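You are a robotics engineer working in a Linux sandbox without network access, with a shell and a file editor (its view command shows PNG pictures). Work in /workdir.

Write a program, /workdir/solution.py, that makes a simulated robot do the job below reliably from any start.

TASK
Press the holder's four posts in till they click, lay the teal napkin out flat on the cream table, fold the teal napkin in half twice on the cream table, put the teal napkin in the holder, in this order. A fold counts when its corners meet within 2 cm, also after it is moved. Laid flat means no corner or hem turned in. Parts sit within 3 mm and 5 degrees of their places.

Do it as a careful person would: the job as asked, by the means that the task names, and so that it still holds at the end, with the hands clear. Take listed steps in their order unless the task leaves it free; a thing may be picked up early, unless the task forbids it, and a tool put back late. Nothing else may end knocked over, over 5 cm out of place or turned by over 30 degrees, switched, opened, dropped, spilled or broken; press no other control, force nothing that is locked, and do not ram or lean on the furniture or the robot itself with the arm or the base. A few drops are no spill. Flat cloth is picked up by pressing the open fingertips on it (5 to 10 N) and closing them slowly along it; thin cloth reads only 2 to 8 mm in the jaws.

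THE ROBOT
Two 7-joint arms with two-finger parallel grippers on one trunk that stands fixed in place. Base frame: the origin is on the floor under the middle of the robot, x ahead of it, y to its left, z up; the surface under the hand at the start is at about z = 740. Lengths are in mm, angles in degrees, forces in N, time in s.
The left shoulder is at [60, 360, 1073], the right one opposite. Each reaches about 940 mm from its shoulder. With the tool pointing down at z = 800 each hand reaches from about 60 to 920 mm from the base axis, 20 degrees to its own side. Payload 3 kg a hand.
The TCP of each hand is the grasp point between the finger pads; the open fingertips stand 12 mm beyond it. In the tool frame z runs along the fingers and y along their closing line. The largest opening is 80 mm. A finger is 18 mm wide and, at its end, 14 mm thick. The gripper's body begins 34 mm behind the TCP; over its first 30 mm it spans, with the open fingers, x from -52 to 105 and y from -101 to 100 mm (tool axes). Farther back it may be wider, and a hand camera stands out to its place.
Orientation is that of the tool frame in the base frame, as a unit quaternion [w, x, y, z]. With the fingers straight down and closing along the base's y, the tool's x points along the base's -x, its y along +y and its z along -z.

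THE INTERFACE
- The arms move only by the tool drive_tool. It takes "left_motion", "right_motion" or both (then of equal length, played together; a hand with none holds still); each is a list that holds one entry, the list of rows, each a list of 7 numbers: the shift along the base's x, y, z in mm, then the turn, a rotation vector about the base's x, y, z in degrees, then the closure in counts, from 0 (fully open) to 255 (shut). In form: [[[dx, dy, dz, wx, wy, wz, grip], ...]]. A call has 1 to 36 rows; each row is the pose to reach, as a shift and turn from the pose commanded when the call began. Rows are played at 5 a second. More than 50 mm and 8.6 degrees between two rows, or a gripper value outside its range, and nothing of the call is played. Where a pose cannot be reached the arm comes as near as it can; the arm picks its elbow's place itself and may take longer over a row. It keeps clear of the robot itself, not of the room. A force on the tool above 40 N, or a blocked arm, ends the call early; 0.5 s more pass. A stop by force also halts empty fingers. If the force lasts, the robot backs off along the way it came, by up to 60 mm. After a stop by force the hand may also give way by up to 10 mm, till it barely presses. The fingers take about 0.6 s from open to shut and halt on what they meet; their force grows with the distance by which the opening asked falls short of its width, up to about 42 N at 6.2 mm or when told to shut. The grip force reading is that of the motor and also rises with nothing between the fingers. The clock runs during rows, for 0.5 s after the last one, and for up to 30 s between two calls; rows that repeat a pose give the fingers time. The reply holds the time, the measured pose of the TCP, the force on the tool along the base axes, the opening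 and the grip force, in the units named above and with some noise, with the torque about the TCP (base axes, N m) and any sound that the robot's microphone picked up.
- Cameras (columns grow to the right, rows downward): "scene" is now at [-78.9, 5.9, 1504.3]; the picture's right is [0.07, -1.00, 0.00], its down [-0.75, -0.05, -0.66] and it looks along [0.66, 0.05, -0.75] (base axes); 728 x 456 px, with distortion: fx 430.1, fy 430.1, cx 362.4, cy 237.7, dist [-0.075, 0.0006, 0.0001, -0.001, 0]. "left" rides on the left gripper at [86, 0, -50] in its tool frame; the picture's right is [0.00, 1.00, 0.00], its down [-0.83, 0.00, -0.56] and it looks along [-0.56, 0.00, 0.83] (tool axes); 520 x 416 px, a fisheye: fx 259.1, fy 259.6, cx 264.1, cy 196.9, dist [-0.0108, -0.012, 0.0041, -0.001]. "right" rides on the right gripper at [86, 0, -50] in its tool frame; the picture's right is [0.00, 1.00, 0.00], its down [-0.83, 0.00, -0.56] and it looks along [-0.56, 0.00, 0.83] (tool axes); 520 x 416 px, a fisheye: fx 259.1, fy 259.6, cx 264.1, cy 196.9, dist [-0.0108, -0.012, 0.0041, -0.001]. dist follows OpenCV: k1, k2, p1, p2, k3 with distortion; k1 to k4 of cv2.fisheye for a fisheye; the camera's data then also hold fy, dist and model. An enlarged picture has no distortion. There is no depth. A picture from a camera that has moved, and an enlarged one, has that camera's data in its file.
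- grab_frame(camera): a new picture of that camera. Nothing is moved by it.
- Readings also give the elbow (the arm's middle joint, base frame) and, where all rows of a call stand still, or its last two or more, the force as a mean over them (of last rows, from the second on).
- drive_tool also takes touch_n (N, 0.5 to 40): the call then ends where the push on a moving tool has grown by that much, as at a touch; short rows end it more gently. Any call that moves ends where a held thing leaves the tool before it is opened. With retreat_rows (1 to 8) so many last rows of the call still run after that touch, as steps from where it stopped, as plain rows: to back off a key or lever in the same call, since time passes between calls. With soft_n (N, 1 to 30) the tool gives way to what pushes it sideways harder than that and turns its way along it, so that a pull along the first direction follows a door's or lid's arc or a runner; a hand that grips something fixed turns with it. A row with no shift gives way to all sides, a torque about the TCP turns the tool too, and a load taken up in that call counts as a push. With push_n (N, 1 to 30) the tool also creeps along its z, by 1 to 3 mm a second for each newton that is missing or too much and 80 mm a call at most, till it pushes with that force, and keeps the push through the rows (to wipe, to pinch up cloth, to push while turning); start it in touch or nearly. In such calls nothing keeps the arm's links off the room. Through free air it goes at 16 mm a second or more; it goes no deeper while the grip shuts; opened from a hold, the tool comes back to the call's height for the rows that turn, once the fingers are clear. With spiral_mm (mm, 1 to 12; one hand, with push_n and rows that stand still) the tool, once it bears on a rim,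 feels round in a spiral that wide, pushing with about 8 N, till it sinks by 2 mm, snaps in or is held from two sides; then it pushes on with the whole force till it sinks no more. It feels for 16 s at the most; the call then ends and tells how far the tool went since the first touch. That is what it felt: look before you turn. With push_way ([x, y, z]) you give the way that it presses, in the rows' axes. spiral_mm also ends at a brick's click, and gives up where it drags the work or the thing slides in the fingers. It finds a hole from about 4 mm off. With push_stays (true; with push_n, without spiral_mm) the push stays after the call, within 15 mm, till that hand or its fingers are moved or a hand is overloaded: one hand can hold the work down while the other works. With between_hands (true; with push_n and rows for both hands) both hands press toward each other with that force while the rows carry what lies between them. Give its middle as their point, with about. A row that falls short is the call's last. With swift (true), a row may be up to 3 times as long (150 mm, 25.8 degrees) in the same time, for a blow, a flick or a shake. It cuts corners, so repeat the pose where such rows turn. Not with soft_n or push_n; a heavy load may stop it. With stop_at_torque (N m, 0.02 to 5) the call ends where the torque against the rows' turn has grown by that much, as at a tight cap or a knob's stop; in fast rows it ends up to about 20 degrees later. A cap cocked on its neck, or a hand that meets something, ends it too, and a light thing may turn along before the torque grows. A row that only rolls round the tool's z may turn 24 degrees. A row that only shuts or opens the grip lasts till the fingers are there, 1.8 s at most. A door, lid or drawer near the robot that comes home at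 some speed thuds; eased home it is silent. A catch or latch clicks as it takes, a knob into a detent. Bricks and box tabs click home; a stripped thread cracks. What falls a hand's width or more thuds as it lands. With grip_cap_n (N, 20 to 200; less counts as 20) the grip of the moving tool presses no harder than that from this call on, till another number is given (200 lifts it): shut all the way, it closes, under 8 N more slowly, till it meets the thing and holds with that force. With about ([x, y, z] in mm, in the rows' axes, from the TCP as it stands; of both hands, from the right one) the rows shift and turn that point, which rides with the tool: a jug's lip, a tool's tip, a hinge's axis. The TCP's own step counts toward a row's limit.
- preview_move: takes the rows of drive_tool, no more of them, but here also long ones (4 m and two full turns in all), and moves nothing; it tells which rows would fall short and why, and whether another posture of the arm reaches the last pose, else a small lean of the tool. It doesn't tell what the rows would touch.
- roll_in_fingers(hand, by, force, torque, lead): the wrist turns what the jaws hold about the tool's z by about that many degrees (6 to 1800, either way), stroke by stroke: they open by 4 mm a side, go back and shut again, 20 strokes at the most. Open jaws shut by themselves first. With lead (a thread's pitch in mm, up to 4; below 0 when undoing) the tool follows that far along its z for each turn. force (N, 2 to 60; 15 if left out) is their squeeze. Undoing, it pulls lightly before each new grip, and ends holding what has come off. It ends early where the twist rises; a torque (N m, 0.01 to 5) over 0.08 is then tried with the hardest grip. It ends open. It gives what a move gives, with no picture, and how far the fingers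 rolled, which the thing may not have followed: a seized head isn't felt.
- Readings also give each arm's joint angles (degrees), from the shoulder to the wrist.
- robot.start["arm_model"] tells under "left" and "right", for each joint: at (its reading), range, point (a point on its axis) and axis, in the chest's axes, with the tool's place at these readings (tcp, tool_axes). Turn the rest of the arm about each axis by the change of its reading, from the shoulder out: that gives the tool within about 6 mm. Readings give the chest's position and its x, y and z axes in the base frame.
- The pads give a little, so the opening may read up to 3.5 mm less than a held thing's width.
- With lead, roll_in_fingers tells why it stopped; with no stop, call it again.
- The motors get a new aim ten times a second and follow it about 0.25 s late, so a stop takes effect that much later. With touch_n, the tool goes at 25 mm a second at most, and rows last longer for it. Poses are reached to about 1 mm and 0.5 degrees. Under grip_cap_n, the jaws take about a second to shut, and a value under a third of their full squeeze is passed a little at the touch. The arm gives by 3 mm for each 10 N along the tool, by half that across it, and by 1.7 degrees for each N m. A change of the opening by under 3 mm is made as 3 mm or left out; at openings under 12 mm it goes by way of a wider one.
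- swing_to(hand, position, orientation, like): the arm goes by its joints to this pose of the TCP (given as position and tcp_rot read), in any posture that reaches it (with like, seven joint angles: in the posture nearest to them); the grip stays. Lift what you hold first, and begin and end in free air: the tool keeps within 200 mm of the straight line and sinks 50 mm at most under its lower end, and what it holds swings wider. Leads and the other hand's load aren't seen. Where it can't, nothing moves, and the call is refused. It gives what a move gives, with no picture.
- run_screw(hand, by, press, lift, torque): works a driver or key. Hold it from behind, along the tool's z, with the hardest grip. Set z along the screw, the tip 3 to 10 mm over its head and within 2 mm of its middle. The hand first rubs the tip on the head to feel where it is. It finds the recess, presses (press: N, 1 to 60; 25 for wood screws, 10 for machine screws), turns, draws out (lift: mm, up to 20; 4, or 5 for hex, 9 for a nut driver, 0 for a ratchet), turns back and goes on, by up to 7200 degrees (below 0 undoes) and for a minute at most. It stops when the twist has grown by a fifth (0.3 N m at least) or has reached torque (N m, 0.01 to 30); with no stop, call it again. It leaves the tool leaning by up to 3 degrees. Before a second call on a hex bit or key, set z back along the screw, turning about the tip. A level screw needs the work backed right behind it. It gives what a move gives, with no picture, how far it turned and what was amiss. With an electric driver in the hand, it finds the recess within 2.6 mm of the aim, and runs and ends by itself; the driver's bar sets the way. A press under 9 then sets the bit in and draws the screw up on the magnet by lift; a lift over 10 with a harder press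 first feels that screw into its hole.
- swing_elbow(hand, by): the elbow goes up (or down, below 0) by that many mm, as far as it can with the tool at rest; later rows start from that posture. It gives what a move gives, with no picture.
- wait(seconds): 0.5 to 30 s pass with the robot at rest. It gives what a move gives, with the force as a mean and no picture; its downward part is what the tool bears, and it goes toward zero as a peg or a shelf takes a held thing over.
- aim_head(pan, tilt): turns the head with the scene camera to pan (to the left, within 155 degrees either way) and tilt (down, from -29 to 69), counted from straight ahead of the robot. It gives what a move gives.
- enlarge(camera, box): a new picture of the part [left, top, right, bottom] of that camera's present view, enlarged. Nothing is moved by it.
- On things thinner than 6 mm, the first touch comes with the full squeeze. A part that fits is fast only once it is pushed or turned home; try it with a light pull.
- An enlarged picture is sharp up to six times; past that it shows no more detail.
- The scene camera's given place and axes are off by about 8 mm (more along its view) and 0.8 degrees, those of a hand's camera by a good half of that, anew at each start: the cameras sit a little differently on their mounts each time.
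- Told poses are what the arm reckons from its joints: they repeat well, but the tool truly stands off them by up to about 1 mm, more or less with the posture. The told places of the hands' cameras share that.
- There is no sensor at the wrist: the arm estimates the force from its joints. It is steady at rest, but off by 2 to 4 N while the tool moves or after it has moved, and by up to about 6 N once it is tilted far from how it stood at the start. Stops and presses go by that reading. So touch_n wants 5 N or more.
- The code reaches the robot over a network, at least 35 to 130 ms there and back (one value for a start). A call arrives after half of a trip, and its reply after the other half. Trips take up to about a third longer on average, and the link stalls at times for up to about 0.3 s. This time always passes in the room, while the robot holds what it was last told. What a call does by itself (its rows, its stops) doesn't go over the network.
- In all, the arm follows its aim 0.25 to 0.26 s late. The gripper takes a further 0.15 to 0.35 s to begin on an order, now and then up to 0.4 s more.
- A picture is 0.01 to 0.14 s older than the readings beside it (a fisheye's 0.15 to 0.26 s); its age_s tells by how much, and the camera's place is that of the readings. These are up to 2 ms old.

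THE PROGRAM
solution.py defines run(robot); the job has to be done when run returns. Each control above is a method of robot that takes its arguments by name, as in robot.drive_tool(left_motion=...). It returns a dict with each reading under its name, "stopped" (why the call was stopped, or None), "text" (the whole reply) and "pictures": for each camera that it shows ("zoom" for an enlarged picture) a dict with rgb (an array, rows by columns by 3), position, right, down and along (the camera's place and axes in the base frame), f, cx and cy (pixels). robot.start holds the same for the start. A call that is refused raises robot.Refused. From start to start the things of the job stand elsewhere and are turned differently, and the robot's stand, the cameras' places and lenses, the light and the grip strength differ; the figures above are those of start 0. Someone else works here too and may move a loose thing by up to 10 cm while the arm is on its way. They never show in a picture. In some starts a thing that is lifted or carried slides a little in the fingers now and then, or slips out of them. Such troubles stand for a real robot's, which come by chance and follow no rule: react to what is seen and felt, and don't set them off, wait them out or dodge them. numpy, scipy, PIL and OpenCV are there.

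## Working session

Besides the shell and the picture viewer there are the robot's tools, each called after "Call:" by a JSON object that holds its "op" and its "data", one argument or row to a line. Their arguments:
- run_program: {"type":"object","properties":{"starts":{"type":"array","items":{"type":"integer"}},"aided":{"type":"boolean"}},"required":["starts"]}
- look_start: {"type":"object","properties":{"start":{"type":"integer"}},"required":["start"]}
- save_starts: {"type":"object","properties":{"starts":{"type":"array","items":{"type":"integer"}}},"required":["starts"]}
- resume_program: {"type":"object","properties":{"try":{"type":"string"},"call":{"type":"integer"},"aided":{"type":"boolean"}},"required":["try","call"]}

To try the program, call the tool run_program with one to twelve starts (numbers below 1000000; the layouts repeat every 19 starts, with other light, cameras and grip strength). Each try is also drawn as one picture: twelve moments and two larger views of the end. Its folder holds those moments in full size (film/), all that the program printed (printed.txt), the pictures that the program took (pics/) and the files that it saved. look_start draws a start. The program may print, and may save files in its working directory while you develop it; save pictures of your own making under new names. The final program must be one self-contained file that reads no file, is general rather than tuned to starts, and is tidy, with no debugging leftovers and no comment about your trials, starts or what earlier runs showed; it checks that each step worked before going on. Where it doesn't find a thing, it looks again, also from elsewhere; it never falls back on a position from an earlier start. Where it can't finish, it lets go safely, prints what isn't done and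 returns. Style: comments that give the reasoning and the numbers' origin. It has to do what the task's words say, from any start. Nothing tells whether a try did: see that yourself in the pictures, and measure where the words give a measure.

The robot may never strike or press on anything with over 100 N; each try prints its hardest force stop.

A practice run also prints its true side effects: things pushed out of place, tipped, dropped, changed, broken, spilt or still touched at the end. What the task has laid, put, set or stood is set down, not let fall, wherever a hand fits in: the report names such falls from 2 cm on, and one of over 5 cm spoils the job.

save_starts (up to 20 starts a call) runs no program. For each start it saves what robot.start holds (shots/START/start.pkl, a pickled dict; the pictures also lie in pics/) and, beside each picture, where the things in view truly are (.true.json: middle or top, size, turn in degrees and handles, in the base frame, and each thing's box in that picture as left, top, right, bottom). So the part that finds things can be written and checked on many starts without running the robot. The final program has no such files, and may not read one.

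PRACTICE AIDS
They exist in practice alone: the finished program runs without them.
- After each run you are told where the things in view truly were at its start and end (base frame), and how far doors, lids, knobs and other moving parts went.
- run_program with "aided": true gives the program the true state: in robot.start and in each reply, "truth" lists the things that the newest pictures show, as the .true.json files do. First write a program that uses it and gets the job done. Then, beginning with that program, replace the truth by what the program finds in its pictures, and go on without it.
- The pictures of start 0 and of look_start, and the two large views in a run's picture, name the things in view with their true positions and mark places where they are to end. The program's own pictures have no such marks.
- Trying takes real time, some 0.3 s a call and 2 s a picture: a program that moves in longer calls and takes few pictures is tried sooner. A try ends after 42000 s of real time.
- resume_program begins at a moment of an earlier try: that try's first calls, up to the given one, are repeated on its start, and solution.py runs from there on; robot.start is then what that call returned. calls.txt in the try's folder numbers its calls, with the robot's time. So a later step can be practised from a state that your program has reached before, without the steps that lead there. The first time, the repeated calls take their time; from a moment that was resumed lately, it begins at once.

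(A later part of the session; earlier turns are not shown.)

View /workdir/v/a.png

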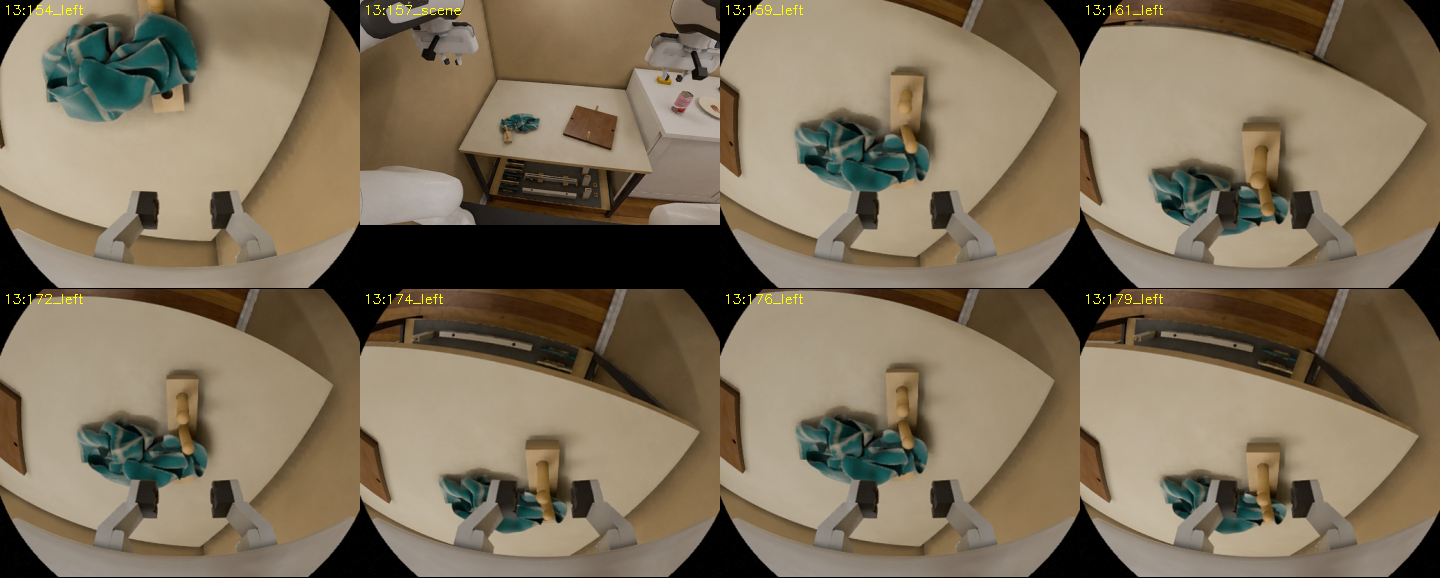

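```bash
cd /workdir && ls src runs | head -100 && wc -l src/*.py && cat src/a_core.py
```

```text
runs:
002_start1
003_start0
004_start0
005_start18
005_start5
005_start9
006_start0
006_start17
006_start18
006_start2
006_start24
006_start7
007_start0
007_start18
007_start24
007_start7
008_start7
009_start0
009_start18
009_start5
009_start7
010_start0
010_start1
010_start15
010_start16
010_start17
010_start18
010_start5
010_start7
011_start1
011_start15
011_start17
011_start32
011_start5
011_start7
012_start32
013_start1
013_start15
013_start32
013_start7
014_start15
015_start1
015_start13
015_start15
015_start17
015_start5
015_start7
016_start0
016_start11
016_start14
016_start16
016_start2
016_start4
016_start7
016_start9
017_start0
017_start11
017_start14
017_start16
017_start4
017_start7
018_start9
019_start9
020_start9
021_start9
022_start9
023_start9
024_start9
025_start9
026_start9
027_start9
028_start9
029_start9
030_start9
031_start9
032_start9
033_start9
034_start9
035_start9
036_start9
037_start9
038_start9
039_start9
040_start9
041_start9
042_start9
043_start0
043_start1
043_start10
043_start11
043_start13
043_start2
043_start3
043_start4
043_start5
043_start6
043_start7
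043_start8

   354 src/a_core.py
   290 src/b_vision.py
    63 src/base0.py
    20 src/build.py
   272 src/c_room.py
   371 src/d_posts.py
    34 src/dev.py
   133 src/e_shape.py
   209 src/f_cloth.py
   320 src/g_napkin.py
    19 src/h_main.py
    13 src/layouts.py
    28 src/sheet.py
    26 src/x1.py
    31 src/x2.py
     8 src/x3.py
    24 src/x4.py
     0 src/z0.py
    15 src/z1.py
    24 src/z10.py
    17 src/z11.py
     8 src/z12.py
     5 src/z13.py
     3 src/z14.py
    36 src/z15.py
    93 src/z2.py
    74 src/z3.py
    47 src/z4.py
    63 src/z5.py
    53 src/z6.py
    45 src/z6h.py
    55 src/z7.py
     3 src/z8.py
    19 src/z9.py
    34 src/zdev.py
  2809 total
import itertools
import math

import cv2
import numpy as np
from scipy import ndimage, optimize
from scipy.spatial.transform import Rotation
import time, pickle, json  # DEV
np.set_printoptions(precision=1, suppress=True, linewidth=200)  # DEV
def log(*a): open("log.txt", "a").write(" ".join(str(x) for x in a) + "\n")  # DEV

# Lengths are in mm, angles in degrees, forces in N; places are in the base frame.

# ---- The robot, from its description ----
HANDS = ("left", "right")
OTHER = {"left": "right", "right": "left"}
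SIDE = {"left": 1.0, "right": -1.0}
SHOULDER = {"left": np.array([60.0, 360.0, 1073.0]), "right": np.array([60.0, -360.0, 1073.0])}
DOWN = np.diag([-1.0, 1.0, -1.0])   # fingers down, hand camera toward the robot
UP = np.array([0.0, 0.0, 1.0])
FULL_OPEN = 80.0
TIP = 12.0                          # the fingertips stand this far beyond the TCP
WRIST_BACK, WRIST_OFF = 207.0, 88.0  # the wrist's middle from the TCP (arm model)
UPPER_ARM, FOREARM = 327.0, 393.0   # (arm model)
ELBOW_MAX_Y = 405.0                 # the elbow is some 70 mm thick, and the wall on the left may stand at 515
ARM_MAX, ARM_MIN = 690.0, 245.0     # shoulder to wrist: 719 stretched, 225 folded, less a margin
ROLL_RANGE = {"left": (-195.0, 105.0), "right": (-105.0, 195.0)}  # last joint, less 14 degrees
MAX_ROWS = 36

TABLE_Z = 740.0


class Trouble(Exception):
    """A step has failed in a way that trying again does not mend."""


# ---- Geometry ----

def unit(v):
    v = np.asarray(v, float)
    return v / max(np.linalg.norm(v), 1e-9)


def heading(deg):
    """The level unit vector at that angle from the base's x."""
    return np.array([math.cos(math.radians(deg)), math.sin(math.radians(deg))])


def angle_of(v):
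    return math.degrees(math.atan2(v[1], v[0]))


def wrap(deg, period=360.0):
    return (deg + period / 2) % period - period / 2


def left_of(v):
    return np.array([-v[1], v[0]])


def at(xy, z):
    return np.array([xy[0], xy[1], z], float)


def dist(a, b):
    return float(np.linalg.norm(np.asarray(a, float) - np.asarray(b, float)))


def placed(points, pose):
    """Points of a thing's own plane in the base frame; its pose is (x, y, angle)."""
    u = heading(pose[2])
    return np.asarray(pose[:2]) + np.asarray(points, float) @ np.array([u, left_of(u)])


def rectangle(length, width):
    return np.array([[-1, -1], [1, -1], [1, 1], [-1, 1]]) * [length / 2, width / 2]


class Pose:
    """A tool pose: the TCP, a yaw about the vertical and a lean.

    At yaw 0 the hand camera looks along +x and the jaws close along y. The
    lean is a level vector: the fingers point that way by its length in degrees.
    Blending these numbers never winds the wrist the long way round.
    """

    def __init__(self, p, yaw=0.0, lean=(0.0, 0.0)):
        self.p, self.yaw, self.lean = np.array(p, float), float(yaw), np.array(lean, float)

    @property
    def rot(self):
        swing, turn = (cv2.Rodrigues(np.radians(v))[0] for v in ([self.lean[1], -self.lean[0], 0], [0, 0, self.yaw]))
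        return swing @ turn @ DOWN

    def moved(self, shift):
        return Pose(self.p + shift, self.yaw, self.lean)

    @property
    def tilt(self):
        return float(self.lean @ heading(self.yaw))

    def at_height(self, z):
        return Pose(at(self.p, z), self.yaw, self.lean)

    def blend(self, other, t):
        return Pose(self.p + t * (other.p - self.p), self.yaw + t * (other.yaw - self.yaw),
                    self.lean + t * (other.lean - self.lean))
    def __repr__(self): return f"<{self.p} yaw {self.yaw:.0f} lean {self.lean}>"  # DEV


def tilted(p, yaw, tilt):
    """A pose tilted about the jaws' closing line, so both fingertips stay level; above 0 the camera dips."""
    return Pose(p, yaw, tilt * heading(yaw))


def bearing(hand, p):
    """The direction from that hand's shoulder to a place."""
    return angle_of(np.asarray(p)[:2] - SHOULDER[hand][:2])


def wrist_of(hand, pose):
    z = pose.rot[:, 2]
    flange = pose.p - WRIST_BACK * z
    # The wrist's middle lies beside the tool's axis, toward the forearm, which comes from above.
    back = SHOULDER[hand] + 150.0 * UP - flange
    return flange + WRIST_OFF * unit(back - (back @ z) * z)


def reaches(hand, pose, spare=0.0):
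    """Whether the arm gets there with its last joint in range and its elbow off the wall."""
    arm = wrist_of(hand, pose) - SHOULDER[hand]
    length, (low, high) = np.linalg.norm(arm), ROLL_RANGE[hand]
    if not (ARM_MIN + spare <= length <= ARM_MAX - spare and low <= pose.yaw - bearing(hand, pose.p) <= high):
        return False
    # The elbow stands in the arm's upright plane; a hand drawn in sends it back and outward.
    rise = math.asin(arm[2] / length) + math.acos((UPPER_ARM ** 2 + length ** 2 - FOREARM ** 2) / (2 * UPPER_ARM * length))
    return hand == "right" or SHOULDER[hand][1] + UPPER_ARM * math.cos(rise) * unit(arm[:2])[1] < ELBOW_MAX_Y


# ---- Cameras ----

class View:
    """A picture with its camera's place, corrected by a mount error (turn, shift in its axes)."""

    def __init__(self, picture, error=np.zeros(6)):
        self.picture, self.rgb = picture, picture["rgb"]
        told = np.array([picture["right"], picture["down"], picture["along"]], float).T
        told = Rotation.from_matrix(told).as_matrix()
        self.axes = told @ Rotation.from_rotvec(error[:3], degrees=True).as_matrix()
        self.eye = np.asarray(picture["position"], float) + told @ error[3:]
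        self.focal = np.array([picture["f"], picture.get("fy", picture["f"])])
        self.middle = np.array([picture["cx"], picture["cy"]])
        self.size = np.array(self.rgb.shape[1::-1])

    def project(self, points):
        """The pixels of points (any shape ending in 3)."""
        c = (np.asarray(points, float) - self.eye) @ self.axes
        k, model = self.picture.get("dist"), self.picture.get("model")
        if model == "fisheye":
            r = np.maximum(np.hypot(c[..., 0], c[..., 1]), 1e-9)
            t = np.arctan2(r, c[..., 2])
            bent = t * (1 + k[0] * t ** 2 + k[1] * t ** 4 + k[2] * t ** 6 + k[3] * t ** 8)
            xy = c[..., :2] * (np.where(t < 1.5, bent, 9.0) / r)[..., None]
        else:
            xy = c[..., :2] / np.maximum(c[..., 2:], 1.0)
            if model == "radial":
                x, y = np.clip(xy[..., 0], -1.5, 1.5), np.clip(xy[..., 1], -1.5, 1.5)
                r2 = x * x + y * y
                gain = 1 + k[0] * r2 + k[1] * r2 ** 2 + k[4] * r2 ** 3
                xy = np.stack([x * gain + 2 * k[2] * x * y + k[3] * (r2 + 2 * x * x),
                               y * gain + k[2] * (r2 + 2 * y * y) + 2 * k[3] * x * y], -1)
        return xy * self.focal + self.middle

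    def rays(self, pixels):
        """Unit directions in the base frame through pixels (n by 2)."""
        xy = (np.asarray(pixels, float).reshape(-1, 1, 2) - self.middle) / self.focal
        k, model = self.picture.get("dist"), self.picture.get("model")
        if model == "fisheye":
            xy = cv2.fisheye.undistortPoints(xy, np.eye(3), np.asarray(k, float))
        elif model == "radial":
            xy = cv2.undistortPoints(xy, np.eye(3), np.asarray(k, float))
        d = np.c_[xy.reshape(-1, 2), np.ones(len(xy))] @ self.axes.T
        return d / np.linalg.norm(d, axis=1, keepdims=True)

    def on_level(self, pixels, z):
        """Where the rays through pixels meet the level plane at height z (n by 2)."""
        d = self.rays(pixels)
        return (self.eye + d * ((z - self.eye[2]) / np.minimum(d[:, 2], -1e-3))[:, None])[:, :2]

    def sample(self, points, image=None):
        """The picture's values at points (rows by columns by 3); 0 outside the picture."""
        uv = self.project(points).astype(np.float32)
        return cv2.remap(self.rgb if image is None else image, uv[..., 0], uv[..., 1], cv2.INTER_LINEAR)


class Chart:
    """A level map seen from above, with x up and y to the left, `step` mm to a cell."""

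    def __init__(self, centre, half, step):
        self.step = step
        self.origin = np.asarray(centre[:2], float) + half
        self.shape = tuple(np.round(np.ones(2) * 2 * half / step).astype(int) + 1)

    def places(self, cells):
        return self.origin - np.asarray(cells, float)[..., ::-1] * self.step

    def cells(self, places):
        """(column, row) of places."""
        return ((self.origin - np.asarray(places, float)[..., :2]) / self.step)[..., ::-1]

    def grid(self, z):
        rows, cols = np.indices(self.shape)
        return np.dstack([self.places(np.dstack([cols, rows])), np.full(self.shape, float(z))])

    def mask(self, polygon):
        out = np.zeros(self.shape, np.uint8)
        cv2.fillPoly(out, [np.round(self.cells(polygon) * 16).astype(np.int32)], 1, shift=4)
        return out > 0


# ---- The robot's calls ----

class Rig:
    """Keeps the latest readings and turns poses into rows."""

    def __init__(self, robot):
        self.robot = robot
        self.now = dict(robot.start)
        self.opening = {h: self.width(h) if self.width(h) > 16 else 0.0 for h in HANDS}
        self.mount = {c: np.zeros(6) for c in ("scene",) + HANDS}
        self.clicks = 0

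    def note(self, reply):
        self.now.update(reply)
        self.clicks += "snap" in str(reply.get("heard"))
        if reply.get("heard"): log("      heard", reply["heard"], self.now["time_s"])  # DEV
        if self.now["left_elbow"][1] > 410: log("      ELBOW", self.now["left_elbow"], self.pose("left"), self.now["left_joint angles"])  # DEV
        return reply

    def width(self, hand):
        return self.now[hand + "_width"]

    def force(self, hand):
        return np.array(self.now[hand + "_wrist_force"], float)

    def rot(self, hand):
        w, x, y, z = self.now[hand + "_tcp_rot"]
        return Rotation.from_quat([x, y, z, w]).as_matrix()

    def pose(self, hand):
        rot, p = self.rot(hand), self.now[hand + "_position"]
        z = rot[:, 2]
        lean = unit(z[:2]) * math.degrees(math.acos(np.clip(-z[2], -1, 1)))
        yaw = angle_of((Pose(p, 0.0, lean).rot @ DOWN).T @ -rot[:, 0])
        middle = bearing(hand, p) + np.mean(ROLL_RANGE[hand])
        return Pose(p, middle + wrap(yaw - middle), lean)

    @staticmethod
    def row(p0, rot0, p, rot, opening):
        turn = Rotation.from_matrix(rot @ rot0.T).as_rotvec(degrees=True)
        return [*map(float, p - p0), *map(float, turn), int(round(255 * (1 - opening / FULL_OPEN)))]

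    def can_follow(self, way):
        """Whether the robot's own preview finds a list of {hand: pose} within reach and clear of itself."""
        motions = {hand + "_motion": [[self.row(self.pose(hand).p, self.rot(hand), poses[hand].p, poses[hand].rot, 0)
                                       for poses in way]] for hand in way[0]}
        try:
            text = self.robot.preview_move(**motions)["text"]
        except self.robot.Refused as e:
            log("      preview refused", e)  # DEV
            return False
        if "fall short" in text: log("      preview", text.replace("\n", " | ")[:200])  # DEV
        return "fall short" not in text

    def play(self, rows, **options):
        """Plays {hand: [(pose or None for 'stay', opening), ...]}; a stop ends it."""
        count = len(next(iter(rows.values())))
        base = {h: (self.pose(h).p, self.rot(h)) for h in rows}
        for first in range(0, count, MAX_ROWS):
            motions = {}
            for hand, steps in rows.items():
                p0, rot0 = base[hand]
                out = []
                for pose, opening in steps[first:first + MAX_ROWS]:
                    p, rot = (p0, rot0) if pose is None else (pose.p, pose.rot)
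                    out.append(self.row(p0, rot0, p, rot, opening))
                base[hand], self.opening[hand] = (p, rot), opening
                motions[hand + "_motion"] = [out]
            reply = self.note(self.robot.drive_tool(**motions, **options))
            if reply["stopped"]:
                log("      stop:", reply["stopped"][:110], {h: self.pose(h) for h in rows})  # DEV
                break
        return reply

    def follow(self, ways, speed=200.0, opening=None, rest=0, **options):
        """Takes the hands through {hand: [poses]} together, starting and ending gently."""
        ways = {h: [self.pose(h)] + list(w) for h, w in ways.items()}
        legs = len(next(iter(ways.values()))) - 1
        # Each leg's length in rows: five rows a second, at most 45 mm and 7.5 degrees a row.
        spans = [max(max(dist(w[i].p, w[i + 1].p) / min(speed / 5, 45.0),
                         math.hypot(w[i + 1].yaw - w[i].yaw, dist(w[i].lean, w[i + 1].lean)) / 7.0, 1e-3)
                     for w in ways.values()) for i in range(legs)]
        marks = np.r_[0.0, np.cumsum(spans)]
        count = math.ceil(marks[-1]) + (1 if marks[-1] > 1.5 else 0)
        steps = np.ones(count)
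        steps[[0, -1]] = 0.5
        times = np.interp(np.cumsum(steps) / steps.sum() * marks[-1], marks, np.arange(legs + 1))
        rows = {}
        for hand, way in ways.items():
            gap = self.opening[hand] if opening is None else opening
            poses = [way[min(int(t), legs - 1)].blend(way[min(int(t), legs - 1) + 1], t - min(int(t), legs - 1))
                     for t in times]
            rows[hand] = [(pose, gap) for pose in poses + poses[-1:] * rest]
        return self.play(rows, **options)

    def go(self, goals, **options):
        return self.follow({h: [pose] for h, pose in goals.items()}, **options)

    def set_jaws(self, hands, opening, rows=1, rest=2, **options):
        """Takes the jaws to that opening in so many rows, with the hands at rest."""
        return self.play({h: [(None, w) for w in np.linspace(self.opening[h], opening, rows + 1)[1:]]
                          + [(None, opening)] * rest for h in hands}, **options)

    def swing(self, hand, pose, joints):
        """Goes to a pose by the joints, to the posture nearest to those angles; by rows if that is refused."""
        x, y, z, w = map(float, Rotation.from_matrix(pose.rot).as_quat())
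        try:
            self.note(self.robot.swing_to(hand=hand, position=pose.p.tolist(), orientation=[w, x, y, z],
                                          like=[float(angle) for angle in joints]))
        except self.robot.Refused:
            log("      swing refused")  # DEV
            self.go({hand: pose})

    def wait(self, seconds):
        return self.note(self.robot.wait(seconds=seconds))

    def look(self, camera):
        picture = self.note(self.robot.grab_frame(camera=camera))["pictures"][camera]
        return View(picture, self.mount[camera])

    def enlarge(self, view, points):
        """The part of the head's present view that holds these points, enlarged."""
        pixels = view.project(points)
        box = np.r_[np.maximum(pixels.min(0), 0), np.minimum(pixels.max(0), view.size - 1)]
        reply = self.note(self.robot.enlarge(camera="scene", box=[int(v) for v in box]))
        return View(reply["pictures"]["zoom"], self.mount["scene"])
# DEV<


def devtruth(rig, name):
    t = rig.now.get("truth") or []
    t = t["things"] if isinstance(t, dict) else t
    return [(x.get("centre"), x.get("tilt"), x.get("yaw")) if "own_corners" not in x else (np.array(x["own_corners"]).astype(int).tolist(), x["lies_open"], x["top_z"]) for x in t if x["name"] == name]
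# DEV>
```

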